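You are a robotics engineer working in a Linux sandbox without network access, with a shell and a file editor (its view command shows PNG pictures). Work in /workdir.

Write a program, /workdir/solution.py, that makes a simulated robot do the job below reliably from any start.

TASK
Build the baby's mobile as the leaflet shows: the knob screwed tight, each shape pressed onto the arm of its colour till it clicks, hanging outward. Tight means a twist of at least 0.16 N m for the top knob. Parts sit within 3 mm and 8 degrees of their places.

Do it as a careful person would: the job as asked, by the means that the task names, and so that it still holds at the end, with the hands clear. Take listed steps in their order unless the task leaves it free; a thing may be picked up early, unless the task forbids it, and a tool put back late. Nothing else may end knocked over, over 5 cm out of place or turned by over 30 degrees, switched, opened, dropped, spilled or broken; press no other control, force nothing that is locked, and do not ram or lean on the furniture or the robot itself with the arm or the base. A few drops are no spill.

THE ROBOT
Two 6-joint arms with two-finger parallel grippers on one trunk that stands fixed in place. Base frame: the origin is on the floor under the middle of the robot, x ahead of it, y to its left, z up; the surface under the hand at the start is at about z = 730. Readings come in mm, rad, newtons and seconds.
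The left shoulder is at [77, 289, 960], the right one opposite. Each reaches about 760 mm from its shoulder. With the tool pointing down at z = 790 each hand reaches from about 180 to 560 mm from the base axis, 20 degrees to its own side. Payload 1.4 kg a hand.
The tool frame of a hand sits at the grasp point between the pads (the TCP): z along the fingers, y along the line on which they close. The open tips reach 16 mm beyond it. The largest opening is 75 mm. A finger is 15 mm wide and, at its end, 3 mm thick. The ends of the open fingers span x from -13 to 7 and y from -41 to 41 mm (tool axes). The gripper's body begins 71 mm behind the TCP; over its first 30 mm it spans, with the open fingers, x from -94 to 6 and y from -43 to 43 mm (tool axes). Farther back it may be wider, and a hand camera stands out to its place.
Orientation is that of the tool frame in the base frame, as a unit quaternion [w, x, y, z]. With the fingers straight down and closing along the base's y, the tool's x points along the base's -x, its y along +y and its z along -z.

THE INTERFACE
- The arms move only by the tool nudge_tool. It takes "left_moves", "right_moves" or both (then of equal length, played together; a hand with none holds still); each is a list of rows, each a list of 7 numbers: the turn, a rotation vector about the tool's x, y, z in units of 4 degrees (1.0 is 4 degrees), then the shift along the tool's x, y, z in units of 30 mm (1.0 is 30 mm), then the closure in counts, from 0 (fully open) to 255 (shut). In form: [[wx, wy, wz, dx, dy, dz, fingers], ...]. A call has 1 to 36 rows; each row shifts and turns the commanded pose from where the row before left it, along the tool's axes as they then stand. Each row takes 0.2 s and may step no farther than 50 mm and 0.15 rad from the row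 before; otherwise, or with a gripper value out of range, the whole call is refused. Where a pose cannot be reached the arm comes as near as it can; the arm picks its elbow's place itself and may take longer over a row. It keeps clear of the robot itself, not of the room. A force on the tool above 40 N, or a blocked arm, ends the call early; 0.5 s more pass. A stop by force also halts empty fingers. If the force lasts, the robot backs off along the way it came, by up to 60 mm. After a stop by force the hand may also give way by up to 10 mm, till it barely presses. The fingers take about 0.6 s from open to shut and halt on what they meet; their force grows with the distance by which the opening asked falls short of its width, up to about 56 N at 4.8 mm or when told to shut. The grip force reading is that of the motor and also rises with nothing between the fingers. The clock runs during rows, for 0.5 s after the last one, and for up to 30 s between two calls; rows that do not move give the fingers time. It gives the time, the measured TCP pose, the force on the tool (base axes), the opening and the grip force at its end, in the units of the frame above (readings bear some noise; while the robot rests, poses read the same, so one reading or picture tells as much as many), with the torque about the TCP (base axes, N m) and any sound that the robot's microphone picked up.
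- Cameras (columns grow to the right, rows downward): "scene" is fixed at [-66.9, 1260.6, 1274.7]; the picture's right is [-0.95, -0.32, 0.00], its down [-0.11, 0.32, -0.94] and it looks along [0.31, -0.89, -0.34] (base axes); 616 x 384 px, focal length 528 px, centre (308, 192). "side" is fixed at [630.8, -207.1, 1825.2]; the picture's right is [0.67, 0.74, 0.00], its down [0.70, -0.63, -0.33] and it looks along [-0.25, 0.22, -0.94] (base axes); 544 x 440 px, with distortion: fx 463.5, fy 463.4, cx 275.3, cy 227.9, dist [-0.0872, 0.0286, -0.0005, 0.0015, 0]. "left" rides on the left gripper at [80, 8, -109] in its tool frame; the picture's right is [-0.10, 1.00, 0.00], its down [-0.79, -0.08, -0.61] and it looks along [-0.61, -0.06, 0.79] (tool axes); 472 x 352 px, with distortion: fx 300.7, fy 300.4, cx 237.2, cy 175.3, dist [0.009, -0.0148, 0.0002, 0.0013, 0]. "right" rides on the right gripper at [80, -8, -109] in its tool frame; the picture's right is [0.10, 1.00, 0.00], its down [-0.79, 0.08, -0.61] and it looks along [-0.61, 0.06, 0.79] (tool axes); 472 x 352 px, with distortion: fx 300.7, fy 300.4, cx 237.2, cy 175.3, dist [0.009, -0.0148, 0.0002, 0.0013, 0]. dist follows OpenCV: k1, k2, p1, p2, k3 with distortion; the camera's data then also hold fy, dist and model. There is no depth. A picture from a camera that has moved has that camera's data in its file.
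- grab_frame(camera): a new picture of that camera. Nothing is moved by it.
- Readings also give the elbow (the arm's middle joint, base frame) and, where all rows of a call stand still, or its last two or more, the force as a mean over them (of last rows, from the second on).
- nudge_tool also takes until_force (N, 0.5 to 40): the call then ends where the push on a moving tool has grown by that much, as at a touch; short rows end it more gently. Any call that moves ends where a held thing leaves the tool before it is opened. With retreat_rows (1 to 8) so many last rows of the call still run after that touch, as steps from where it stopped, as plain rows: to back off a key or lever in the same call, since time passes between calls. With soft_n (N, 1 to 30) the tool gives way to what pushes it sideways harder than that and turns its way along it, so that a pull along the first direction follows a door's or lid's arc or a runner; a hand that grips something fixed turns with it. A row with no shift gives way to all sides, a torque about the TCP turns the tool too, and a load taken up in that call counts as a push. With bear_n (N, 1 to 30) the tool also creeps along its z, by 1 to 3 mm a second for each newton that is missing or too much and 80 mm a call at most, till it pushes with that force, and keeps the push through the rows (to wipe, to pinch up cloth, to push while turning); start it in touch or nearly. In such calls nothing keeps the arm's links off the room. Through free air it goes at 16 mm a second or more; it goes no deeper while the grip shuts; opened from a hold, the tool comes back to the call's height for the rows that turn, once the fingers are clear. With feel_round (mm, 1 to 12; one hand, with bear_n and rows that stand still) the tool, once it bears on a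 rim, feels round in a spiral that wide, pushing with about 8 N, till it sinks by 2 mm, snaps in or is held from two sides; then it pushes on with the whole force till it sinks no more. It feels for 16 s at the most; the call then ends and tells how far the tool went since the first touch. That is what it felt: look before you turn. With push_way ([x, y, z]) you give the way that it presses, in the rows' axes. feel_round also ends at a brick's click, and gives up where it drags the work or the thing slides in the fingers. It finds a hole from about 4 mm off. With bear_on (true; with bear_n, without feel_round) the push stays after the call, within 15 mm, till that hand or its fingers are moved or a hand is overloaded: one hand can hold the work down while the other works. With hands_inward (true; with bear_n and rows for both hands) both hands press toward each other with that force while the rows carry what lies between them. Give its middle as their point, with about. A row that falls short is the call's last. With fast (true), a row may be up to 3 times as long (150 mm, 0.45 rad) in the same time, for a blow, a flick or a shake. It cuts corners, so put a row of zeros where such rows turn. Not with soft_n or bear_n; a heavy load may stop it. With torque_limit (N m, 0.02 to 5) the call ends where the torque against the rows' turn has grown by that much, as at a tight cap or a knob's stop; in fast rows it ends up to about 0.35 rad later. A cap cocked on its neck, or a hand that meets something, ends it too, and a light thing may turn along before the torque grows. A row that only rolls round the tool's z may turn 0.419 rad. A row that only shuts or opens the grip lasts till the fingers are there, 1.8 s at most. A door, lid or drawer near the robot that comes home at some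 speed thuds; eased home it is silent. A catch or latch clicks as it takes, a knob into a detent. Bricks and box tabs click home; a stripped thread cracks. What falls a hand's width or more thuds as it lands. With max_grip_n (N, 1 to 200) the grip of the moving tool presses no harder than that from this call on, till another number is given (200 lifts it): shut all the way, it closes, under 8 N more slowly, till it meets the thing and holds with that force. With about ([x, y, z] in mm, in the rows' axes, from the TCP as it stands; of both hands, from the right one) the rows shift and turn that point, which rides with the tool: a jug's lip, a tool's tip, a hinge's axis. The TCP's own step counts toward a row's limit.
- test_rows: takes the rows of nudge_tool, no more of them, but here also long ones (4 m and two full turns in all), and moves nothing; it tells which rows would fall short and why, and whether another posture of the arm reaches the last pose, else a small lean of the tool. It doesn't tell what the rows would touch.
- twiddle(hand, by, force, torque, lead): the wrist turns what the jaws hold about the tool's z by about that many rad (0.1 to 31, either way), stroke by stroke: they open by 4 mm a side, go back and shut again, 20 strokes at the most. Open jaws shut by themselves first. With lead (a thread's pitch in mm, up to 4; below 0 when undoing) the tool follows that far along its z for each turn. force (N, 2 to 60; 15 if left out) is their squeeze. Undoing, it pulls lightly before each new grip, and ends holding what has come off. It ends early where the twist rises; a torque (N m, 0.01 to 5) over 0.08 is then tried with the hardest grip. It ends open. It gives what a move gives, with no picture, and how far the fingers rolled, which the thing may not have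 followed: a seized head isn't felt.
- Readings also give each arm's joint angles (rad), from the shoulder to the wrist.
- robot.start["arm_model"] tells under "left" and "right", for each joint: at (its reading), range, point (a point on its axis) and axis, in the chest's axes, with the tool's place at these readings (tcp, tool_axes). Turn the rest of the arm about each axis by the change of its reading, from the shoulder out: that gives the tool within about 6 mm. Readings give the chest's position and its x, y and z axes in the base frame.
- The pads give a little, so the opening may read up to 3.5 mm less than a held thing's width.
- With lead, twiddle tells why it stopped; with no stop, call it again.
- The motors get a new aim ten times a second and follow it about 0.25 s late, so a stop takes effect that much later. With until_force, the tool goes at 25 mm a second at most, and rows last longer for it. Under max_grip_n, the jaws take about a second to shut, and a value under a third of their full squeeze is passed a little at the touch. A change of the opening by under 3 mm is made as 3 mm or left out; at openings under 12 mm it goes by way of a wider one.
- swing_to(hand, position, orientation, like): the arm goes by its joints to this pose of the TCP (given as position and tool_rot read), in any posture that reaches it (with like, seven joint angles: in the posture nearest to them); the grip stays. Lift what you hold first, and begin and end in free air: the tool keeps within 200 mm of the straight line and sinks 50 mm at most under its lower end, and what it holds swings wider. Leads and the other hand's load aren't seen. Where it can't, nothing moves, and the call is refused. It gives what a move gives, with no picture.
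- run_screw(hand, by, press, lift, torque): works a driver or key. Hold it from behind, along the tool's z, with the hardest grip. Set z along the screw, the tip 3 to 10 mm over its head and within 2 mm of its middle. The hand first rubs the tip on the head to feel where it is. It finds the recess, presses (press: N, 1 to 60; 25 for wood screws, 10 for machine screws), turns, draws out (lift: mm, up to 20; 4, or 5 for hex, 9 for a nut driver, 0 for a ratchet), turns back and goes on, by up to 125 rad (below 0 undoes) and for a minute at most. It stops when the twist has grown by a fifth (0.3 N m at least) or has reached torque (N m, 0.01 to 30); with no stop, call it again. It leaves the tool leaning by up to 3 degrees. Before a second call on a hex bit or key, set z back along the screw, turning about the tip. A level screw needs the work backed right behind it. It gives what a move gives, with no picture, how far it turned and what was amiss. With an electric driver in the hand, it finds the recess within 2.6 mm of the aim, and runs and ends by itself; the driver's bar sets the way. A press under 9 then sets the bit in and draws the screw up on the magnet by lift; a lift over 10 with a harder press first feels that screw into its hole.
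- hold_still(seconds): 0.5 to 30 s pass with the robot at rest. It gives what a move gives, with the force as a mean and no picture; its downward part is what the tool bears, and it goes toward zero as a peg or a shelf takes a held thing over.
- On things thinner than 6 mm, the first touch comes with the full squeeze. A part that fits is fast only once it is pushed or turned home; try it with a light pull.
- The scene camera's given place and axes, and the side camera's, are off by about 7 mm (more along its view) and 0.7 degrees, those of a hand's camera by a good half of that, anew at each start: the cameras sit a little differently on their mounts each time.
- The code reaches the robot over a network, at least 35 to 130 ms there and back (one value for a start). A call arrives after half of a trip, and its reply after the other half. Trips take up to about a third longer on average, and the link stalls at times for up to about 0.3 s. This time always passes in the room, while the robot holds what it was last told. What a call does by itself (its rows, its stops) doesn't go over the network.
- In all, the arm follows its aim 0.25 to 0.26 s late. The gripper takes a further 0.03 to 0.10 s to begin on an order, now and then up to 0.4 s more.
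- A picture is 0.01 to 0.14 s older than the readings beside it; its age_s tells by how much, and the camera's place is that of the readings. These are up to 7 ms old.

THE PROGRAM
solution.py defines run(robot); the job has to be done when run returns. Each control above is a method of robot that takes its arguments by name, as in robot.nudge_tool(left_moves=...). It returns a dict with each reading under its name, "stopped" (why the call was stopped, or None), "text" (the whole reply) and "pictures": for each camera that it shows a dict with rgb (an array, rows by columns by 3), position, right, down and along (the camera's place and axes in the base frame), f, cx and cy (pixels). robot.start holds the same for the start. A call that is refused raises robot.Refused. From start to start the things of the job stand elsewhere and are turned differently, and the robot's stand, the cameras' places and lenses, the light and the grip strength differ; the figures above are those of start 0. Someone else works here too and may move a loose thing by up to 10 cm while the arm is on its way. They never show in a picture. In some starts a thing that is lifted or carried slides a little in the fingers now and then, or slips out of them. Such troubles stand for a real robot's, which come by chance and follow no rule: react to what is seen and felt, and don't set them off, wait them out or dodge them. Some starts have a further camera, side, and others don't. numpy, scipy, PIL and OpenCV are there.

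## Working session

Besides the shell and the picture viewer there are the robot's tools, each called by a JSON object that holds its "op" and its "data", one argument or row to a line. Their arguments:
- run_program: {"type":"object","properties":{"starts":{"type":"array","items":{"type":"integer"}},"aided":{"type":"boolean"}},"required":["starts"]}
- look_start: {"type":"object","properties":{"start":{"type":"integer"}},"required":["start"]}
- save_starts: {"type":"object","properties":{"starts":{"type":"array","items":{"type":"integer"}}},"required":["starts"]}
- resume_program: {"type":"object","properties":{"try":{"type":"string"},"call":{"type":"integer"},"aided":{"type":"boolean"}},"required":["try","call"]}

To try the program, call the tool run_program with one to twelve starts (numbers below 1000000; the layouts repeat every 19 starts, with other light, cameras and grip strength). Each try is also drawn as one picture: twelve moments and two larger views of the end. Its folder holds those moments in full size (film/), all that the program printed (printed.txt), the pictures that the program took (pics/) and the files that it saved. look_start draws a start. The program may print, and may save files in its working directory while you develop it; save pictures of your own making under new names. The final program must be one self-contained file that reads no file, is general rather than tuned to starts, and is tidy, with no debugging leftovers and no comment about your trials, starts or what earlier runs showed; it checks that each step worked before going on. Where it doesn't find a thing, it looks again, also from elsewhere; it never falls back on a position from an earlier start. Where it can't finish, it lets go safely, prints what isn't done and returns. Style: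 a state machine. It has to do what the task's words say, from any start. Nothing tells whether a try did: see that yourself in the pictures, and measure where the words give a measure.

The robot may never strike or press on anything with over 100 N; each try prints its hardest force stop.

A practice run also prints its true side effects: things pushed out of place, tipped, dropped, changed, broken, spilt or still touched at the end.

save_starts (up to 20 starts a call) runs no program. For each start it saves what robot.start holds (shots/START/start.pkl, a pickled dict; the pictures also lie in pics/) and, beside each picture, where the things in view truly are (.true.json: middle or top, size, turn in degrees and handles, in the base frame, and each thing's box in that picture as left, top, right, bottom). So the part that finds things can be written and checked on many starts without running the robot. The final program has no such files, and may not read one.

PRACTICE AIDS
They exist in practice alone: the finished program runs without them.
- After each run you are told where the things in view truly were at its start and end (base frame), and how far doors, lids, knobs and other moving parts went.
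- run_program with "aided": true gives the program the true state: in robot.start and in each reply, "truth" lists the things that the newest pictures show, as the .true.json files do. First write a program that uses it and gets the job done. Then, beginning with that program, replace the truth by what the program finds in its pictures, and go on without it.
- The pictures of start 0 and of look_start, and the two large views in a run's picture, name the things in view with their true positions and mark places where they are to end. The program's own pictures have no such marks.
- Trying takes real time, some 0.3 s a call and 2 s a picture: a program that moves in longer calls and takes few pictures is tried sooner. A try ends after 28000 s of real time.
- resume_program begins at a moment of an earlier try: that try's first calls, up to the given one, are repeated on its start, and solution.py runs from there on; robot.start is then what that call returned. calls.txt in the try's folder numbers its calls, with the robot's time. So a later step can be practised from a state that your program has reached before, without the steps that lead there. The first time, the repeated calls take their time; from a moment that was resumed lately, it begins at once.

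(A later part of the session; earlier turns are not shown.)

{"op": "run_program", "data": {
  "starts": [0],
  "aided": true
}}

```text
start 0: the program ran to its end; ended at 0 s after 0 calls; force stops 0; side effects: none; picture: runs/009_start0/film.png
truly, at the start (base frame, mm): weighted foot middle [526.0, -32.0, 760.0], turned 119.0 degrees; mobile mast middle [321.0, 73.0, 749.0], turned 115.0 degrees; hub disc middle [568.0, 287.0, 743.0], turned 164.0 degrees; yellow and blue arm middle [479.0, 359.0, 748.0], turned -92.0 degrees; pink and teal arm middle [354.0, 442.0, 748.0], turned 92.0 degrees; orange and purple arm middle [414.0, 360.0, 748.0], turned 88.0 degrees; top knob middle [543.0, 172.0, 751.0], turned -19.0 degrees; yellow hanging star middle [555.0, -188.0, 745.0], turned -141.0 degrees; blue hanging cloud middle [370.0, -313.0, 799.0], turned -2.0 degrees; pink hanging heart middle [280.0, -216.0, 744.0], turned 178.0 degrees; teal hanging fish middle [500.0, -318.0, 800.0], turned -2.0 degrees; orange hanging sun middle [285.0, -321.0, 745.0], turned -6.0 degrees; purple hanging moon middle [419.0, -409.0, 752.0], turned -92.0 degrees; green project board middle [421.0, 70.0, 782.0], turned -92.0 degrees
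truly, at the end (base frame, mm): weighted foot middle [526.0, -32.0, 760.0], turned 119.0 degrees; mobile mast middle [321.0, 73.0, 749.0], turned 115.0 degrees; hub disc middle [568.0, 287.0, 743.0], turned 164.0 degrees; yellow and blue arm middle [479.0, 359.0, 748.0], turned -92.0 degrees; pink and teal arm middle [354.0, 442.0, 748.0], turned 92.0 degrees; orange and purple arm middle [414.0, 360.0, 748.0], turned 88.0 degrees; top knob middle [543.0, 172.0, 751.0], turned -19.0 degrees; yellow hanging star middle [555.0, -188.0, 745.0], turned -141.0 degrees; blue hanging cloud middle [370.0, -313.0, 799.0], turned -2.0 degrees; pink hanging heart middle [280.0, -216.0, 744.0], turned 178.0 degrees; teal hanging fish middle [500.0, -318.0, 800.0], turned -2.0 degrees; orange hanging sun middle [285.0, -321.0, 745.0], turned -6.0 degrees; purple hanging moon middle [419.0, -409.0, 752.0], turned -92.0 degrees; green project board middle [421.0, 70.0, 782.0], turned -92.0 degrees
[0 0s] 
                 ~~~~~~~~~~~~~~~~~~~~~~~~~^^
  File "solution.py", line 1473, in survey
    hand.travel(view_joints(world, hand.side, *OVERVIEW))
    ~~~~~~~~~~~^^^^^^^^^^^^^^^^^^^^^^^^^^^^^^^^^^^^^^^^^^
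  File "solution.py", line 1295, in travel
    self.make_room(joints)
    ~~~~~~~~~~~~~~^^^^^^^^
  File "solution.py", line 1286, in make_room
    alone, both = (Obstacles(self.world, self.side, other_arm=flag).gaps(joints, self.opening) for flag in (False, True))
    ^^^^^^^^^^^
  File "solution.py", line 1286, in <genexpr>
    alone, both = (Obstacles(self.world, self.side, other_arm=flag).gaps(joints, self.opening) for flag in (False, True))
                   ~~~~~~~~~^^^^^^^^^^^^^^^^^^^^^^^^^^^^^^^^^^^^^^^
  File "solution.py", line 1023, in __init__
    self.points = np.concatenate(clouds)
                  ~~~~~~~~~~~~~~^^^^^^^^
ValueError: need at least one array to concatenate

calls 0 clock 0 real 0 cpu 0
```

```bash
cd /workdir && sed -n '14,$p' runs/009_start0/log.txt | cut -c1-300
```

```text
    alone, both = (Obstacles(self.world, self.side, other_arm=flag).gaps(joints, self.opening) for flag in (False, True))
                   ~~~~~~~~~^^^^^^^^^^^^^^^^^^^^^^^^^^^^^^^^^^^^^^^
  File "solution.py", line 1023, in __init__
    self.points = np.concatenate(clouds)
                  ~~~~~~~~~~~~~~^^^^^^^^
ValueError: need at least one array to concatenate
```

```bash
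cd /workdir && python3 - <<'E'
p='src/f_plan.py';s=open(p).read()
s=s.replace("clouds, balls = [], [(centre[None]","clouds, balls = [np.zeros((1, 3))], [(centre[None]")
open(p,'w').write(s)
E
./mk.py
```

```text
(no output)
```

{"op": "run_program", "data": {
  "starts": [0],
  "aided": true
}}

```text
start 0: the program ran to its end; ended at 114 s after 75 calls; force stops 0; side effects: wm mast is still touched; picture: runs/010_start0/film.png
truly, at the start (base frame, mm): weighted foot middle [526.0, -32.0, 760.0], turned 119.0 degrees; mobile mast middle [321.0, 73.0, 749.0], turned 115.0 degrees; hub disc middle [568.0, 287.0, 743.0], turned 164.0 degrees; yellow and blue arm middle [479.0, 359.0, 748.0], turned -92.0 degrees; pink and teal arm middle [354.0, 442.0, 748.0], turned 92.0 degrees; orange and purple arm middle [414.0, 360.0, 748.0], turned 88.0 degrees; top knob middle [543.0, 172.0, 751.0], turned -19.0 degrees; yellow hanging star middle [555.0, -188.0, 745.0], turned -141.0 degrees; blue hanging cloud middle [370.0, -313.0, 799.0], turned -2.0 degrees; pink hanging heart middle [280.0, -216.0, 744.0], turned 178.0 degrees; teal hanging fish middle [500.0, -318.0, 800.0], turned -2.0 degrees; orange hanging sun middle [285.0, -321.0, 745.0], turned -6.0 degrees; purple hanging moon middle [419.0, -409.0, 752.0], turned -92.0 degrees; green project board middle [421.0, 70.0, 782.0], turned -92.0 degrees
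truly, at the end (base frame, mm): weighted foot middle [421.0, 31.0, 760.0], turned 140.0 degrees; mobile mast middle [418.0, 31.0, 916.0], turned 19.0 degrees; hub disc middle [568.0, 287.0, 743.0], turned 164.0 degrees; yellow and blue arm middle [479.0, 359.0, 748.0], turned -92.0 degrees; pink and teal arm middle [354.0, 442.0, 748.0], turned 92.0 degrees; orange and purple arm middle [414.0, 360.0, 748.0], turned 88.0 degrees; top knob middle [543.0, 172.0, 751.0], turned -19.0 degrees; yellow hanging star middle [555.0, -188.0, 745.0], turned -141.0 degrees; blue hanging cloud middle [370.0, -313.0, 799.0], turned -2.0 degrees; pink hanging heart middle [280.0, -216.0, 744.0], turned 178.0 degrees; teal hanging fish middle [500.0, -318.0, 800.0], turned -2.0 degrees; orange hanging sun middle [285.0, -321.0, 745.0], turned -6.0 degrees; purple hanging moon middle [419.0, -409.0, 752.0], turned -92.0 degrees; green project board middle [421.0, 70.0, 782.0], turned -92.0 degrees; baby mobile leaflet middle [761.0, -35.0, 863.0], turned -92.0 degrees
calls 75 clock 114 real 115 cpu 12
```

```bash
cd /workdir && sed -n '14,$p' runs/010_start0/log.txt | cut -c1-300
```

```text
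[32 47s] == choose None real 44
[32 47s] == prepare foot real 44
[32 47s] plan right 0.4615652150632798 44.4 [ 0.  0. 35.] z at pick [ 0.25  0.07 -0.97] at goal [ 0.21  0.15 -0.97] [420.  40. 739.]
[32 47s] == pick foot real 44
[35 55s] look#35 right 0.1s board:1.00/3 foot:0.94/9 knob:0.89/5 star:0.94/6
[37 56s] look#37 right 0.1s board:1.00/8 foot:0.87/7 star:0.99/1 knob:0.83/0
[38 57s] err [-0.52  0.48 -0.3 ]
[42 62s] err [ 1.02  0.3  -1.8 ] [-8.1 -5.6 12.6]
[43 62s] look#43 right 0.1s board:1.00/7 foot:0.89/6
[43 62s] before grip [ 1.74  0.39 -3.68  0.01 -0.01  0.  ]
[44 64s] gripped 44.3 44.4 [-1.55 -1.11 13.83]
[46 66s] look#46 right 0.2s knob:0.81/21 foot:0.90/0
[46 66s] lifted 44.3 [-5.4 -4.2 -9.6] pinch [ 0.3   0.04 10.82] [ 1.16  0.35 -3.76  0.   -0.01 -0.  ] [  0.81  -4.15 -18.25  -0.58  -1.74  -7.04]
[46 66s] == lay foot real 63
[48 69s] look#48 right 0.1s board:1.00/12 foot:0.86/0 knob:0.90/16 orange:0.96/13 yellow:1.00/1
[50 71s] err [0.34 0.07 0.73] [-5.3 -5.7 -7.2]
[51 73s] down [-3.73 -1.5  -2.  ] [-4.2 -5.1 -0.9]
[54 76s] look#54 right 0.2s board:1.00/9 knob:0.95/1 mast:1.00/1 orange:0.91/1 yellow:0.98/0 foot:0.91/7
[54 76s] foot [ 0 -1  0] [  0.01   0.     1.   739.42]
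[54 76s] == choose foot real 76
[54 76s] == prepare mast real 76
[54 76s] plan left 0.8485305543368875 23.2 [ 0.  0. 95.] z at pick [ 0.01  0.25 -0.97] at goal [ 0.91  0.34 -0.25] [417.36  39.3  751.42]
[54 76s] == pick mast real 77
[58 89s] look#58 left 0.1s board:1.00/2 mast:0.93/1 foot:0.69/11
[60 90s] look#60 left 0.1s board:1.00/2 foot:0.68/8 mast:0.95/1
[62 92s] err [ 0.51 -0.37  1.09]
[66 97s] err [-0.45  1.19  0.01] [-3.   2.6  1.5]
[67 97s] look#67 left 0.1s foot:1.00/14 mast:1.00/9
[67 97s] before grip [0.96 0.39 0.83 0.   0.   0.  ]
[68 99s] gripped 21.8 23.2 [-0.51  0.41  0.88]
[70 100s] look#70 left 0.1s board:1.00/3 foot:0.83/13 mast:0.98/1
[70 100s] lifted 21.8 [-0.9 -0.1 -2.4] pinch [-1.17  0.03 10.13] [-0.06 -0.55  1.11 -0.01 -0.    0.01] [  1.93   3.08 -10.27  13.26  -2.67   4.81]
[70 100s] == seat mast real 98
[72 107s] look#72 left 0.1s mast:0.93/0 leaflet:0.93/14
[75 114s] look#75 right 0.2s board:1.00/7 foot:0.82/8 leaflet:1.00/18 knob:0.97/1 mast:0.82/2 disc:1.00/0 yellow:0.95/1
[75 114s] rel [-1.05 -2.94 47.48 -0.    0.02 -0.01] [0.68 0.25 0.71 0.   0.   0.01]
[75 114s] == insert mast real 115
[75 114s] leaflet [-22  -3   0]; foot [0 0 0]; mast [  0  -1 -12]; disc [ 2 -1  0]; knob [ 1 -2  1]; yellow/blue arm [ 2 -1  1]; pink/teal arm [ 7  1 -5]; orange/purple arm [2 0 1]; cloud [-2  0  1]; fish [-3  0  1]; moon [-3  0  1]; star [-1 -2  1]; heart [-1  1  0]; sun [-2  1  1]
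```

```bash
cd /workdir && dev/r.sh dev/show.py 010_start0 3 1 43,46,67,70,72,75 2>&1 | tail -1
```

```text
(no output)
```

View /workdir/v/a.png

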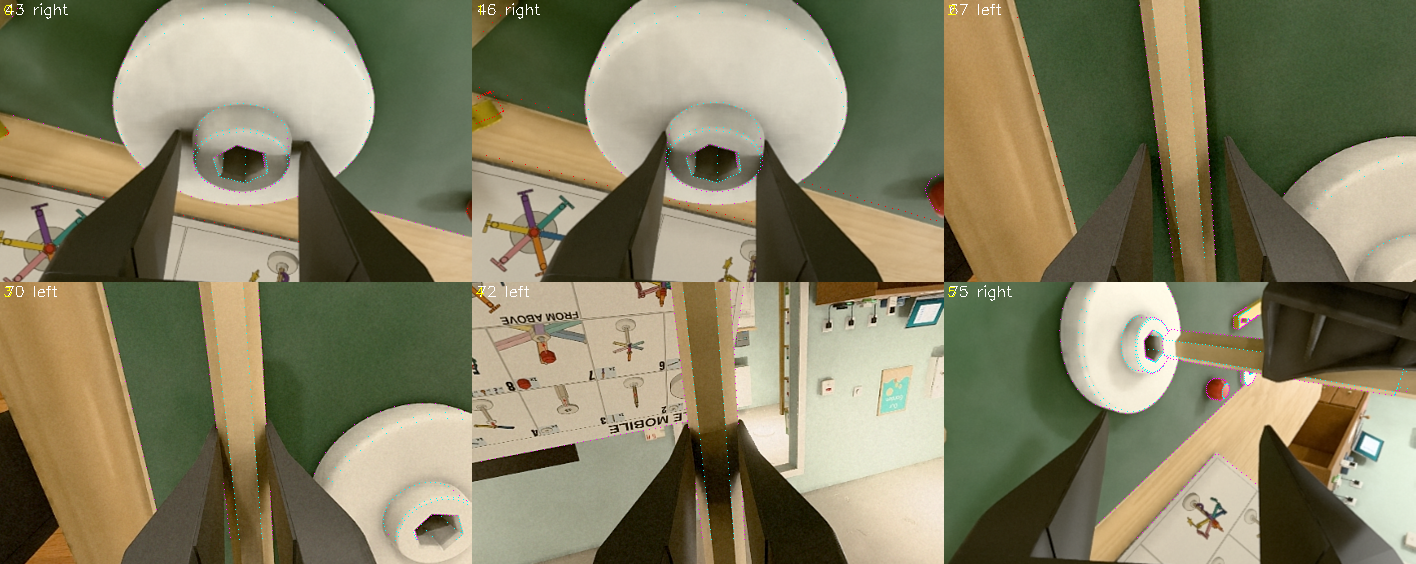

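```bash
cd /workdir && cat > dev/trace.py <<'E'
# trace.py RUN from to names
P=pics_of(sys.argv[1]);names=[n for n in list(MODELS) if any(n.startswith(a) for a in sys.argv[4].split(','))]
for k in P:
    if int(sys.argv[2])<=k<=int(sys.argv[3]):
        s=sight_of(P[k])
        if 'board' not in s.world: continue
        a=errors(s.world,names);s.study()
        print(k,s.side,a,'->',errors(s.world,names),[(DEV.truth[TRUE[n]]['centre'],DEV.truth[TRUE[n]]['yaw'],DEV.truth[TRUE[n]]['tilt']) for n in names if TRUE[n] in DEV.truth],[mstr(s.matches.get(n)) for n in names])
E
dev/r.sh dev/trace.py 010_start0 54 99 mast; dev/r.sh dev/trace.py 010_start0 30 54 foot
```

```text
54 right mast [ 0 14  1] -> mast [ 0 14  1] [([321.0, 73.0, 749.0], 115.0, 90)] ['s1.00 f1.00 c1.00 x1 L122 sh0.18']
58 left mast [ 0 14  1] -> mast [ 0 14  1] [([321.0, 73.0, 749.0], 115.0, 90)] ['s0.93 f1.00 c0.88 x1 L536 sh0.68']
60 left mast [ 0 14  1] -> mast [ 0 14  1] [([321.0, 73.0, 749.0], 115.0, 90)] ['s0.95 f0.94 c0.88 x1 L519 sh0.60']
67 left mast [ 0 14  1] -> mast [ 0 14  1] [([321.0, 73.0, 749.0], 115.0, 90)] ['s1.00 f0.85 c1.00 x9 L456 sh0.48']
70 left mast [ 1 14  1] -> mast [ 1 13  0] [([321.0, 74.0, 783.0], -8.0, 90)] ['s1.00 f0.94 c1.00 x1 L344 sh0.37']
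72 left mast [ -1  -1 -13] -> mast [ -1  -1 -12] [([419.0, 31.0, 916.0], 19.0, 0)] ['s0.93 f1.00 c0.59 x0 L345 sh0.37']
75 right mast [  0  -1 -13] -> mast [  0  -1 -12] [([418.0, 31.0, 916.0], 19.0, 0)] ['s0.81 f0.84 c0.79 x2 L339 sh0.50']
31 right foot [ 0 -1  1] -> foot [ 0 -1  1] [([526.0, -32.0, 760.0], 119.0, 0)] ['None']
35 right foot [ 0 -1  1] -> foot [-1 -1  1] [([526.0, -32.0, 760.0], 119.0, 0)] ['s0.94 f1.00 c0.64 x9 L461 sh0.86']
37 right foot [-1 -1  1] -> foot [-1 -1  1] [([526.0, -32.0, 760.0], 119.0, 0)] ['s0.87 f1.00 c0.66 x7 L485 sh0.87']
43 right foot [-1 -1  1] -> foot [-1 -1  1] [([526.0, -32.0, 760.0], 119.0, 0)] ['s0.89 f0.88 c0.70 x6 L499 sh0.88']
46 right foot [1 0 6] -> foot [0 0 6] [([522.0, -35.0, 778.0], 119.0, 1)] ['s0.91 f0.85 c0.77 x0 L482 sh0.85']
48 right foot [-2  1  4] -> foot [-1 -1  0] [([425.0, 31.0, 787.0], 140.0, 1)] ['s0.86 f0.91 c0.75 x0 L482 sh0.85']
54 right foot [ 2  2 -2] -> foot [ 0 -1  0] [([421.0, 31.0, 760.0], 140.0, 0)] ['s0.91 f0.99 c0.66 x7 L466 sh0.87']
```

```bash
cd /workdir && cat > /tmp/x.py <<'E'
P=pics_of('010_start0');s=sight_of(P[43]);s.study();w=s.world
T=w.relative('foot','right');print(T)
for sg in (1,-1): print(carried(T,finger_sections(w.opening['right'],sg)[-1]))
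print(twist(inverse(camera_mount('right'))@w.value['right','camera']))
im=overlay(s,5,crop=(160,100,330,200),dots=False)
g=s.gripper('right');Tc=w.relative(s.camera,'right');o=s.picture.outline(g,Tc,[])
for u in s.picture.pixels(carried(Tc,o.points)): cv2.circle(im,tuple(np.round((u+.5-(160,100))*5-.5).astype(int).tolist()),1,(0,255,0),-1)
cv2.imwrite('v/a.png',im)
C=pickle.load(open(rundir('010_start0')+'/calls.pkl','rb'))
for n,name,kw,o in C:
    if 35<=n<=52: print(n,name,o['right_position'],o['right_force'],o.get('right_mean force'),[k for k in o if 'mean' in k])
E
dev/r.sh /tmp/x.py
```

```text
[[-0.94 -0.26  0.24 -2.91]
 [-0.25  0.97  0.06 -0.49]
 [-0.24 -0.   -0.97 45.49]
 [ 0.    0.    0.    1.  ]]
[[ -2.69  29.92  30.87]
 [-12.81  27.22  28.22]
 [-13.53  29.93  28.21]
 [ -3.41  32.62  30.86]]
[[ 13.07 -29.63  31.15]
 [  2.95 -32.32  28.5 ]
 [  2.24 -29.62  28.49]
 [ 12.35 -26.93  31.14]]
[-2.47  0.73  1.71  0.   -0.   -0.  ]Traceback (most recent call last):
  File "/tmp/t_x.py_2669.py", line 1739, in <module>
    if 35<=n<=52: print(n,name,o['right_position'],o['right_force'],o.get('right_mean force'),[k for k in o if 'mean' in k])
                               ~^^^^^^^^^^^^^^^^^^
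KeyError: 'right_position'
```

View /workdir/v/a.png

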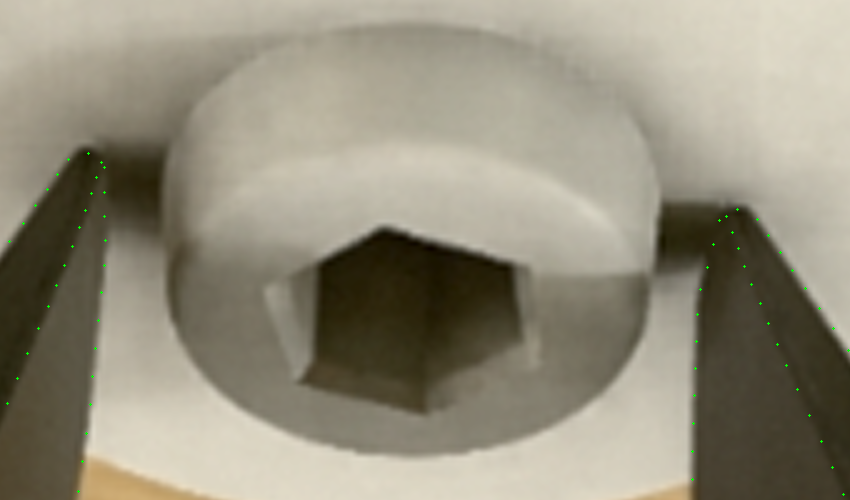

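```bash
cd /workdir && cat > /tmp/x.py <<'E'
for r in ['008_start0','008_start3','008_start7']:
    P=pics_of(r)
    for side in SIDES:
        ks=[k for k in P if P[k][1]==side][:2];out=[];ms=[]
        for k in ks:
            s=sight_of(P[k]);w=s.world;w.reset((side,'camera'),camera_mount(side),spread(2.6,5,.3,.3));s.calibrate_mount()
            out.append(f"op {w.opening[side]:.1f} {twist(inverse(camera_mount(side))@w.value[side,'camera'])*[1,1,1,57,57,57]} sd {np.sqrt(np.diag(w.doubt(side,s.camera)))[:3]}")
        print(r,side,*out)
        w=job_of(r,99).world;print('   final',twist(inverse(camera_mount(side))@w.value[side,'camera'])*[1,1,1,57,57,57],np.sqrt(np.diag(w.doubt(side,(side,'camera'))))*[1,1,1,57,57,57])
C=pickle.load(open(rundir('010_start0')+'/calls.pkl','rb'))
for n,name,kw,o in C:
    if 35<=n<=52 and name!='grab_frame': print(n,name,o['right_position'],o['right_force'],[(k,o[k]) for k in o if 'mean' in k])
E
dev/r.sh /tmp/x.py
```

```text
008_start0 left op 21.8 [-2.52 -1.02  0.36  0.24  0.05  0.16] sd [0.27 0.35 0.57] op 75.0 [-2.08 -1.31  0.63  0.1  -0.11  0.15] sd [0.44 0.27 0.15]
   final [-2.56 -0.98  0.63  0.28  0.06  0.1 ] [0.2  0.22 0.12 0.11 0.08 0.06]
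008_start0 right op 22.4 [-2.58  0.59  2.64  0.21  0.05 -0.07] sd [0.29 0.33 0.33] op 74.9 [-2.12  0.67  1.32  0.13 -0.12 -0.05] sd [0.41 0.26 0.15]
   final [-2.43  0.72  1.81  0.22 -0.01 -0.07] [0.19 0.21 0.16 0.11 0.08 0.06]
008_start3 left op 22.4 [-1.29 -1.8  -1.22  0.34 -0.13 -0.36] sd [0.29 0.36 0.58] op 74.9 [-0.82 -1.97 -1.76  0.19 -0.3  -0.4 ] sd [0.46 0.29 0.21]
   final [-1.45 -1.68 -1.65  0.35 -0.08 -0.47] [0.21 0.23 0.19 0.12 0.08 0.06]
008_start3 right op 22.1 [ 0.25 -4.17  5.61  0.3  -0.03  0.31] sd [0.28 0.35 0.58] op 74.9 [ 0.15 -4.3   3.18  0.12  0.    0.34] sd [0.44 0.29 0.2 ]
   final [ 0.46 -4.03  3.17  0.18 -0.11  0.42] [0.19 0.22 0.17 0.12 0.08 0.06]
008_start7 left op 22.2 [ 0.43 -0.75  5.28  0.1   0.   -0.47] sd [0.27 0.33 0.55] op 75.0 [ 0.91 -0.84  3.34 -0.07 -0.15 -0.57] sd [0.42 0.26 0.19]
   final [ 0.07 -0.6   3.36 -0.01  0.16 -0.62] [0.19 0.21 0.16 0.11 0.08 0.06]
008_start7 right op 21.9 [ 0.16  1.07 13.11  0.42  0.21  0.19] sd [0.27 0.3  0.51] op 74.8 [ 0.64  1.32 12.4   0.5   0.02  0.11] sd [0.4  0.24 0.18]
   final [ 0.06  1.44 12.49  0.56  0.25  0.11] [0.18 0.18 0.16 0.1  0.08 0.06]
36 nudge_tool [518.9, -20.9, 807.0] [-8.7, -4.4, 0.4] []
38 nudge_tool [518.3, -19.9, 805.3] [3.1, 1.1, 1.6] []
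39 nudge_tool [521.9, -19.4, 788.9] [-8.9, -4.8, 4.1] []
40 nudge_tool [521.4, -17.9, 788.2] [-8.1, -6.7, 7.2] []
41 nudge_tool [521.5, -18.4, 787.6] [-6.3, -5.0, 9.6] []
42 nudge_tool [521.6, -18.4, 787.2] [-8.1, -5.6, 12.6] []
44 nudge_tool [522.9, -19.0, 787.2] [2.2, 1.4, 14.1] [('left_mean force', [0.57, 0.39, -0.03]), ('right_mean force', [-1.55, -1.11, 13.83])]
45 nudge_tool [521.0, -21.6, 810.5] [-5.4, -4.2, -9.6] []
47 nudge_tool [419.6, 47.8, 820.1] [7.9, 7.4, -10.3] [('left_mean force', [0.66, 0.16, -0.27]), ('right_mean force', [7.7, 7.43, -10.0])]
49 nudge_tool [419.1, 50.3, 802.1] [-0.3, -0.8, -7.0] []
50 nudge_tool [418.8, 48.4, 797.7] [-5.3, -5.7, -7.2] []
51 nudge_tool [415.3, 47.1, 790.2] [-4.2, -5.1, -0.9] []
52 nudge_tool [418.0, 50.1, 790.9] [-1.6, -1.3, 0.6] [('left_mean force', [0.7, 0.18, 0.23]), ('right_mean force', [-2.04, -2.03, 0.23])]
```

```bash
cd /workdir && cat > /tmp/x.py <<'E'
P=pics_of('010_start0');ims=[]
for k in (43,46):
    s=sight_of(P[k]);s.study();w=s.world
    m=s.compare('foot',spread(3,3,3,3));print(between(w.relative(s.camera,'foot'),m.pose),mstr(m))
    im=overlay(s,4,crop=(150,80,330,215),names=['foot'])
    T=w.relative('foot','right')
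    for sg in (1,-1):
        for p in carried(T,finger_sections(w.opening['right'],sg)[-1]):
            u=s.picture.pixels(carried(w.relative(s.camera,'foot'),np.array([p[0],p[1],25.1])));cv2.circle(im,tuple(np.round((u+.5-(150,80))*4-.5).astype(int).tolist()),2,(0,255,0),-1)
    ims.append(im)
mont(ims,'v/a.png',2)
E
dev/r.sh /tmp/x.py
```

```text
[ 0.08  0.01 -0.12 -0.   -0.   -0.01] s0.94 f0.89 c0.72 x0 L499 sh0.88
[-0.  0.  0. -0.  0. -0.] s0.90 f0.85 c0.78 x0 L482 sh0.85
```

View /workdir/v/a.png

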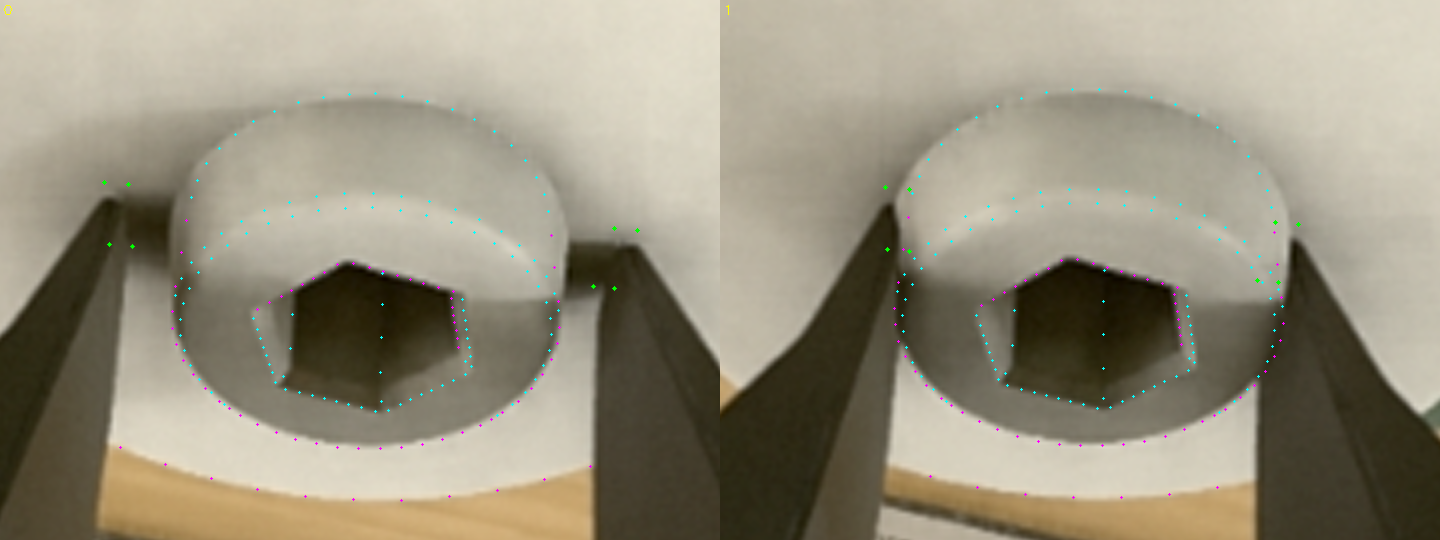

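```bash
cd /workdir && cat > /tmp/x.py <<'E'
A=[]
for n in range(19):
    S=pickle.load(open(f'shots/{n}/start.pkl','rb'));w=World()
    for side in SIDES:
        q=S[side+'_tool_rot'];w.read(side,arm_joints(side,frame(S[side+'_position'],Rotation.from_quat([*q[1:],q[0]]).as_matrix())),S[side+'_opening'])
    for side in SIDES:
        s=Sight(w,side,S['pictures'][side]);s.calibrate_mount()
        if side in s.matches: A.append([SIDES[side],*twist(inverse(camera_mount(side))@w.value[side,'camera'])*[1,1,1,57,57,57],*(w.value[side,'camera'][:3,3]-camera_mount(side)[:3,3])])
A=np.array(A)
for sg in (1,-1): print(len(A[A[:,0]==sg]),A[A[:,0]==sg].mean(0),A[A[:,0]==sg].std(0))
print(A.mean(0),A.std(0)/len(A)**.5)
E
dev/r.sh /tmp/x.py; cat dev/g3.py | head -44
```

```text
19 [ 1.   -0.73 -2.    0.14  0.04 -0.16  0.03  1.56 -0.58  1.34] [0.   1.93 1.88 4.03 0.17 0.14 0.25 3.14 1.88 3.18]
19 [-1.    0.42 -1.12  0.24  0.14 -0.02  0.05  0.78  0.34  0.88] [0.   2.8  2.22 5.57 0.16 0.12 0.23 3.99 2.77 4.5 ]
[ 0.   -0.16 -1.56  0.19  0.09 -0.09  0.04  1.17 -0.12  1.11] [0.16 0.4  0.34 0.79 0.03 0.02 0.04 0.59 0.39 0.63]
exec(open('dev/km3.py').read().split("if __name__")[0])
exec(open('dev/cal2.py').read().replace("OBJ[k]['m']","p.m").replace("campri=(30,.2)","campri=(1e-3,1e-6)"))
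def fingermask(p):
    m=np.zeros((p.h,p.w),np.uint8);m[265:]=1;return m
import glob
ZS=[16,9,-3,-20,-40,-56]
G=dict(ks=0,y0=0,dx=0,dz=0)
for i,(xf,xb,yi,yo) in enumerate([(7,-3,0,2.5),(7,-10,0,4.5),(7,-20,0,8),(7.5,-36,0,13),(8,-60,1.5,20),(8.5,-95,2.5,24)]): G.update({f'f{i}':xf,f'g{i}':xf,f'b{i}':xb,f'i{i}':yi,f'j{i}':yi,f'o{i}':yo,f'z{i}':ZS[i]})
def finger(G,op):
    R=[np.array([(G[f'b{i}'],G[f'j{i}'],G[f'z{i}']),(G[f'f{i}'],G[f'i{i}'],G[f'z{i}']),(G[f'g{i}'],G[f'o{i}'],G[f'z{i}']),(G[f'b{i}'],G[f'o{i}'],G[f'z{i}'])])+[0,op/2+G['ks']*(op-75)/75,0] for i in range(5,-1,-1)]
    return Model([(loft([r+[G['dx'],G['y0'],G['dz']] for r in R]),'dark'),(loft([r[::-1]*[1,-1,1]+[-G['dx'],G['y0'],-G['dz']] for r in R]),'dark')],3)
pics=[];OBJ={}
def add(p,key,op,sig,x=np.zeros(6)):
    p.T0=np.eye(4);p.T=np.eye(4);p.m=op;p.objs=[key];pics.append(p)
    T=inv(T4(*camT(key[1]))@ex(x))
    if key not in OBJ: OBJ[key]=dict(T=T,T0=T.copy(),sig=sig)
X={k:fit(k,['off','g','e','base'])[0][:6] for k in D}
for i,p in load('007_start13').items():
    if p.o['tag'] in('own','stand'): add(p,('start13',p.side),p.o['both'][p.side+'_opening'],[.7]*3+[.002]*3,X['start13',p.side])
for st in ('start3','start18'):
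    for i,p in list(load('004_'+st).items())[::8]: add(p,(st,p.side),74.9,[.7]*3+[.002]*3,X[st,p.side])
for s in range(19):
    if s in(3,13,18): continue
    d=pickle.load(open(f'shots/{s}/start.pkl','rb'))
    for side in SG: add(Pic(d['pictures'][side],side),(s,side),74.9,[2.5]*3+[.005]*3)
ops={p.m for p in pics};build=lambda G:{o:finger(G,o) for o in ops}
# coarse start for the uncalibrated cameras
M=build(G)
for p in pics:
    o=OBJ[p.objs[0]]
    if isinstance(p.objs[0][0],int):
        R=render(p,[(M[p.m],o['T'])],20)!=255;hsv=cv2.cvtColor(p.im/255,cv2.COLOR_RGB2HSV);g=(p.im[...,1]-p.im[...,0])/(p.im.sum(2)+10)
        b=np.where((hsv[...,2]<.3)&(g<.04),1,-1).astype(np.float32);b[265:]=0
        sc=cv2.matchTemplate(R.astype(np.float32),b,cv2.TM_CCORR);y,x=np.unravel_index(sc.argmax(),sc.shape);o['T']=T4([(20-x)*.33,(20-y)*.33,0],np.eye(3))@o['T']
bundle(pics,OBJ,G,[],build,(5,4,3))
free=[k for k in G if k not in('i0','j0','z5','z0')]
for k in range(4): bundle(pics,OBJ,G,free,build,(4,3,3,2,2,1.2,1,.8)[2*k:],gsig=.5)
M=build(G)
E=np.array([ln(inv(T4(*camT(k[1])))@inv(o['T'])) for k,o in OBJ.items()])*[1,1,1,57.3,57.3,57.3];print('mean',E.mean(0),'sd',E.std(0));print(E[:16]);(np.array([X[k] for k in list(OBJ)[:6]])*[1,1,1,57.3,57.3,57.3])
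print(np.array([p.res for p in pics]))
print([[round(float(G[f'{a}{i}']),1) for a in 'zbfgjio'] for i in range(6)])
pickle.dump(G,open('dev/g3.pkl','wb'))
for p in pics: p.raw=(255*(p.raw/255.)**.6).astype(np.uint8)
mont([draw(p,[(M[p.m],OBJ[p.objs[0]]['T'])],2,(60,110,420,330)) for p in [pics[i] for i in (0,3,5,11,-1,-6)]],'v/a.png',2)
```

```bash
cd /workdir && python3 - <<'E'
p='src/c_mesh.py';s=open(p).read()
s=s.replace('''FINGER = [(-56, -95, 8.6, 2.0, 23.5), (-48.2, -66, 7.1, 2.4, 22.7), (-17.8, -35.8, 7.3, 1.1, 10.2),
          (-10.9, -28.4, 7.0, 0.7, 7.5), (4, -15.6, 7.0, 0.0, 4.6), (16, -4.2, 6.6, 0.0, 2.8)]''','''FINGER = [(-57.8, -95.8, 7.8, 2.0, 23.5), (-50, -66.8, 6.3, 2.4, 22.7), (-19.6, -36.6, 6.5, 1.1, 10.2),
          (-12.7, -29.2, 6.2, 0.7, 7.5), (2.2, -16.4, 6.2, 0.0, 4.6), (14.2, -5.0, 5.8, 0.0, 2.8)]
FINGER_REACH = 16.0''')
s=s.replace("(25.1, 59.7), (25.1, 22.2), (41, 22.2), (42, 21.2))]","(25.6, 59.5), (25.8, 22), (41, 22), (42, 21))]").replace("(22.7, 62)","(23, 62)")
s=s.replace('''    Beyond round_from, the model's facets stand for a body of revolution, and so tell nothing of its yaw.
    """

    def __init__(self, pieces, spacing=2.5, round_from=np.inf, yaw_period=360):''','''    Beyond round_from, the model's facets stand for a body of revolution, and so tell nothing of its yaw. The slide is
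    the twist, and its range, under which most of the outline stays as it is.
    """

    def __init__(self, pieces, spacing=2.5, round_from=np.inf, yaw_period=360, slide=None):''')
s=s.replace("        self.yaw_period = yaw_period\n","        self.yaw_period, self.slide = yaw_period, slide\n")
s=s.replace('''"white")], 6, 15, 60),''','''"white")], 6, 15, 60, (0, 0, 0, 0, 0, 0.52)),''')
s=s.replace('''"steel")], 3, yaw_period=60),''','''"steel")], 3, np.inf, 60, (0, 0, 30, 0, 0, 0)),''')
s=s.replace('''"white")], 3.5, 15, 60),''','''"white")], 3.5, 15, 60, (0, 0, 0, 0, 0, 0.52)),''')
s=s.replace('''+ pins, 3)''','''+ pins, 3, slide=(20, 0, 0, 0, 0, 0))''')
open(p,'w').write(s)
p='src/f_plan.py';s=open(p).read()
s=s.replace('''    sections = finger_sections(0, 1)
''','''    sections = finger_sections(0, 1)
    sections[-1][:, 2] = FINGER_REACH
''')
s=s.replace('"foot": [((0, 0, 35), 44.4, EVERY_15, 0)]','"foot": [((0, 0, 36), 44.4, EVERY_15, 0)]')
open(p,'w').write(s)
p='src/e_vis.py';s=open(p).read()
s=s.replace('''def convincing(match''','''    def slip(self, model, pose, screens):
        """A twist along the model's slide with which its few telling edges fit clearly better, or None."""
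        outline, slide = self.outline(model, pose, screens), np.array(model.slide, float)
        motion = self.project(outline, pose)[1] @ slide
        weights = outline.lengths * (np.sum(motion * outline.normals, 1) / (norm(motion, axis=1) + 1e-9)) ** 2
        telling = weights > 0.25 * outline.lengths
        if weights[telling].sum() < 8:
            return None
        parts = np.linspace(-1, 1, 121)
        at = np.array([self.pixels(carried(pose @ untwist(part * slide), outline.points[telling])) for part in parts])
        normals, colours = outline.normals[telling], outline.colours[telling]
        inner, outer = (cv2.remap(self.light, (at + k * normals).astype(np.float32), None, cv2.INTER_LINEAR,
                                  borderMode=cv2.BORDER_REPLICATE) for k in (-0.8, 0.8))
        parted = self.share_of(colours, at - 1.8 * normals, 0.6) * (1 - self.share_of(colours, at + 2.2 * normals, 0.6))
        evidence = np.clip((norm(inner - outer, axis=2) - 4) / 30, 0, 1) * np.where(outline.outer[telling], 0.4 + parted, 0.5)
        score = (evidence * self.shows(at)) @ weights[telling]
        best = score.argmax()
        clearly = score[best] > 1.5 * score[57:64].max() + 3 and score[best] > 0.35 * weights[telling].sum()
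        return parts[best] * slide if clearly else None


def convincing(match''').replace('''outline.share)


    def slip''','''outline.share)

    def slip''')
s=s.replace('''    def calibrate_mount(self):''','''    def unslip(self, name, match):
        """Moves a part along its slide if it fits better there, and gives the match to go on with."""
        model, world = MODELS[name], self.world
        slip = model.slide and self.picture.slip(model, match.pose, self.screens(name, match.pose))
        if slip is not None:
            to_ends = np.outer(model.slide, model.slide)
            pose = match.pose @ untwist(slip)
            better = self.picture.match(model, pose, world.doubt(self.camera, name) + to_ends / 900, self.screens(name, pose))
            if convincing(better) and better.support > match.support:
                world.value[name] = world.value[name] @ untwist(slip)
                world.loosen(name, to_ends / 4)
                return better
        return match

    def calibrate_mount(self):''')
s=s.replace('''            self.world.add(name, None, pose, rest_doubt(self.world, name, pose))
            self.take(name, match)''','''            self.world.add(name, None, pose, rest_doubt(self.world, name, pose))
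            self.take(name, match)
            better = self.unslip(name, match)
            if better is not match:
                self.take(name, better)''')
s=s.replace('''            if not (doubtful and self.find(name, merit(match) + 0.15)):
                self.take(name, match)''','''            if not (doubtful and self.find(name, merit(match) + 0.15)):
                self.take(name, match if world.children(name) else self.unslip(name, match))''')
open(p,'w').write(s)
E
cat > dev/replay.py <<'E'
# replay.py RUN upto [names]: runs the survey's pictures through the present code
P=pics_of(sys.argv[1]);w=World();first=[]
_un=Sight.unslip
def un(self,n,m):
    b=_un(self,n,m)
    if b is not m: print('  slip',n,between(m.pose,b.pose),mstr(m),mstr(b))
    return b
Sight.unslip=un
for i,k in enumerate(P):
    if k>int(sys.argv[2]): break
    s=sight_of(P[k],w)
    if i<4: s.calibrate_mount()
    if i<2: continue
    if i<4:
        first.append(s)
        if i<3: continue
        find_board(w,first)
    for s in first if i==3 else [s]:
        had=set(w.things());s.study();s.note_clutter()
        if 'leaflet' not in w: s.find_leaflet()
        if len(sys.argv)>3: print(k,s.side,errors(w,[n for n in s.matches if n in PARTS and any(n.startswith(a) for a in sys.argv[3].split(','))]),[(n,mstr(m)) for n,m in {**s.matches,**s.missed}.items() if any(n.startswith(a) for a in sys.argv[3].split(','))])
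print(errors(w),'| unknown',[n for n in MODELS if n not in w],np.array([c[0] for c in w.clutter]).round())
E
for r in 010_start0 008_start3 008_start7; do dev/r.sh dev/replay.py $r 32; done
```

```text
  slip mast [ 0.14 -0.16 14.5  -0.   -0.   -0.  ] s0.92 f0.84 c1.00 x1 L298 sh0.66 s1.00 f1.00 c1.00 x0 L275 sh0.61
leaflet [-23  -3  -1]; foot [ 0 -1  1]; mast [0 1 0]; disc [ 2 -1 -1]; knob [ 1 -1  1]; yellow/blue arm [ 2 -1  0]; pink/teal arm [ 7  1 -1]; orange/purple arm [2 1 1]; cloud [-2  0  1]; fish [-3  0  2]; moon [-3  0  1]; star [-3 -3  5]; heart [-1  1  0]; sun [-2  1  1] | unknown [] [[534. 653. 730.]
 [547. 705. 730.]]
leaflet [-19  -2  -3]; foot [ 0 -1  0]; mast [0 0 0]; disc [ 2 -1  0]; knob [1 0 1]; yellow/blue arm [2 0 1]; pink/teal arm [2 1 1]; orange/purple arm [2 0 1]; cloud [-3  1  1]; fish [-3  0  0]; star [-3 -4  4]; heart [-2  1  0]; sun [-2  0  0] | unknown ['moon'] [[572. 740. 730.]]
  slip yellow/blue arm [ 8.86 -0.79  1.04  0.    0.    0.  ] s0.89 f0.82 c0.88 x14 L292 sh0.43 s0.95 f0.98 c0.99 x2 L336 sh0.50
leaflet [-20  -3  -1]; foot [  1  -1 -19]; mast [-1 -2  2]; disc [-4 -5  3]; knob [-2 -4  7]; yellow/blue arm [-6 -3 -2]; pink/teal arm [1 0 1]; orange/purple arm [ 1 -3  3]; cloud [-2 -1  0]; fish [-3 -1  2]; moon [-1 -3  0]; star [-2 -1  2]; heart [-1 -1  3] | unknown ['sun'] [[571. 624. 730.]
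 [535. 608. 730.]]
```

```bash
cd /workdir && dev/r.sh dev/replay.py 008_start7 25 foot,knob,disc,board | cut -c1-330;  dev/r.sh dev/show.py 008_start7 3 1 12,14,16,18,20,23
```

```text
10 left foot [-15  -1  -1]; disc [-2 -7  0]; knob [ 0 -3  3] [('board', 's0.92 f0.77 c1.00 x2 L415 sh0.16'), ('foot', 's0.98 f0.98 c0.91 x8 L238 sh0.90'), ('disc', 's0.99 f0.97 c0.98 x3 L89 sh0.81'), ('knob', 's1.00 f1.00 c1.00 x1 L60 sh1.00')]
10 right foot [ -1  -4 -15] [('board', 's0.67 f0.75 c0.88 x10 L1035 sh0.55'), ('foot', 's0.95 f1.00 c0.90 x21 L203 sh0.78')]
  slip yellow/blue arm [ 8.86 -0.79  1.04  0.    0.    0.  ] s0.89 f0.82 c0.88 x14 L292 sh0.43 s0.95 f0.98 c0.99 x2 L336 sh0.50
12 left disc [-1 -6  0]; foot [-10  -6  12] [('board', 's0.62 f0.68 c0.55 x4 L832 sh0.41'), ('disc', 's0.88 f0.96 c0.99 x18 L166 sh1.00'), ('foot', 's0.99 f1.00 c0.82 x5 L337 sh1.00')]
14 left disc [-2 -6  1]; foot [-8 -5 10]; knob [ 0 -5  4] [('board', 's0.98 f0.96 c1.00 x4 L316 sh0.11'), ('disc', 's0.98 f0.92 c1.00 x3 L208 sh1.00'), ('foot', 's0.89 f0.94 c0.80 x27 L424 sh1.00'), ('knob', 's0.93 f1.00 c1.00 x3 L119 sh1.00')]
16 left knob [-2 -4  6] [('board', 's1.00 f1.00 c1.00 x11 L273 sh0.11'), ('knob', 's0.93 f1.00 c1.00 x1 L93 sh1.00')]
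18 left foot [-9 -6 11]; mast [-12  -3   4]; disc [-3 -6  2]; knob [-2 -5  6]; yellow/blue arm [-6 -3 -2]; orange/purple arm [-5 -2  2]; cloud [-11 -70 -38]; fish [ 0 -2 -3]; star [-3 -1  3]; heart [-18  -8   9] [('board', 's0.79 f1.00 c0.72 x4 L281 sh0.09')]
20 left foot [-9 -5 12]; mast [-12  -2   4]; disc [-3 -6  2]; knob [-2 -4  7]; yellow/blue arm [-6 -3 -2]; pink/teal arm [-6  0  1]; orange/purple arm [-5 -2  2]; cloud [-11 -70 -38]; fish [ 0 -2 -3]; star [-3 -1  3]; heart [-18  -8   8] []
23 right foot [  0  -1 -17]; disc [-4 -5  3] [('board', 's0.74 f0.81 c0.88 x7 L718 sh0.30'), ('foot', 's0.97 f1.00 c0.92 x24 L257 sh1.00'), ('disc', 's0.63 f0.89 c0.60 x15 L101 sh1.00')]
25 right foot [  1  -1 -18] [('board', 's0.87 f0.85 c0.75 x1 L731 sh0.26'), ('foot', 's0.94 f1.00 c0.88 x16 L224 sh0.79')]
leaflet [-20  -3  -1]; foot [  1  -1 -18]; mast [-1 -2  1]; disc [-4 -5  3]; knob [-3 -4  7]; yellow/blue arm [-6 -3 -2]; pink/teal arm [1 0 1]; orange/purple arm [ 1 -3  3]; cloud [-11 -70 -38]; fish [ 0 -2 -3]; moon [ 0 -4 -2]; star [-3 -1  3]; heart [-18  -8   8] | unknown ['sun'] [[571. 624. 730.]
 [535. 608. 730.]]
```

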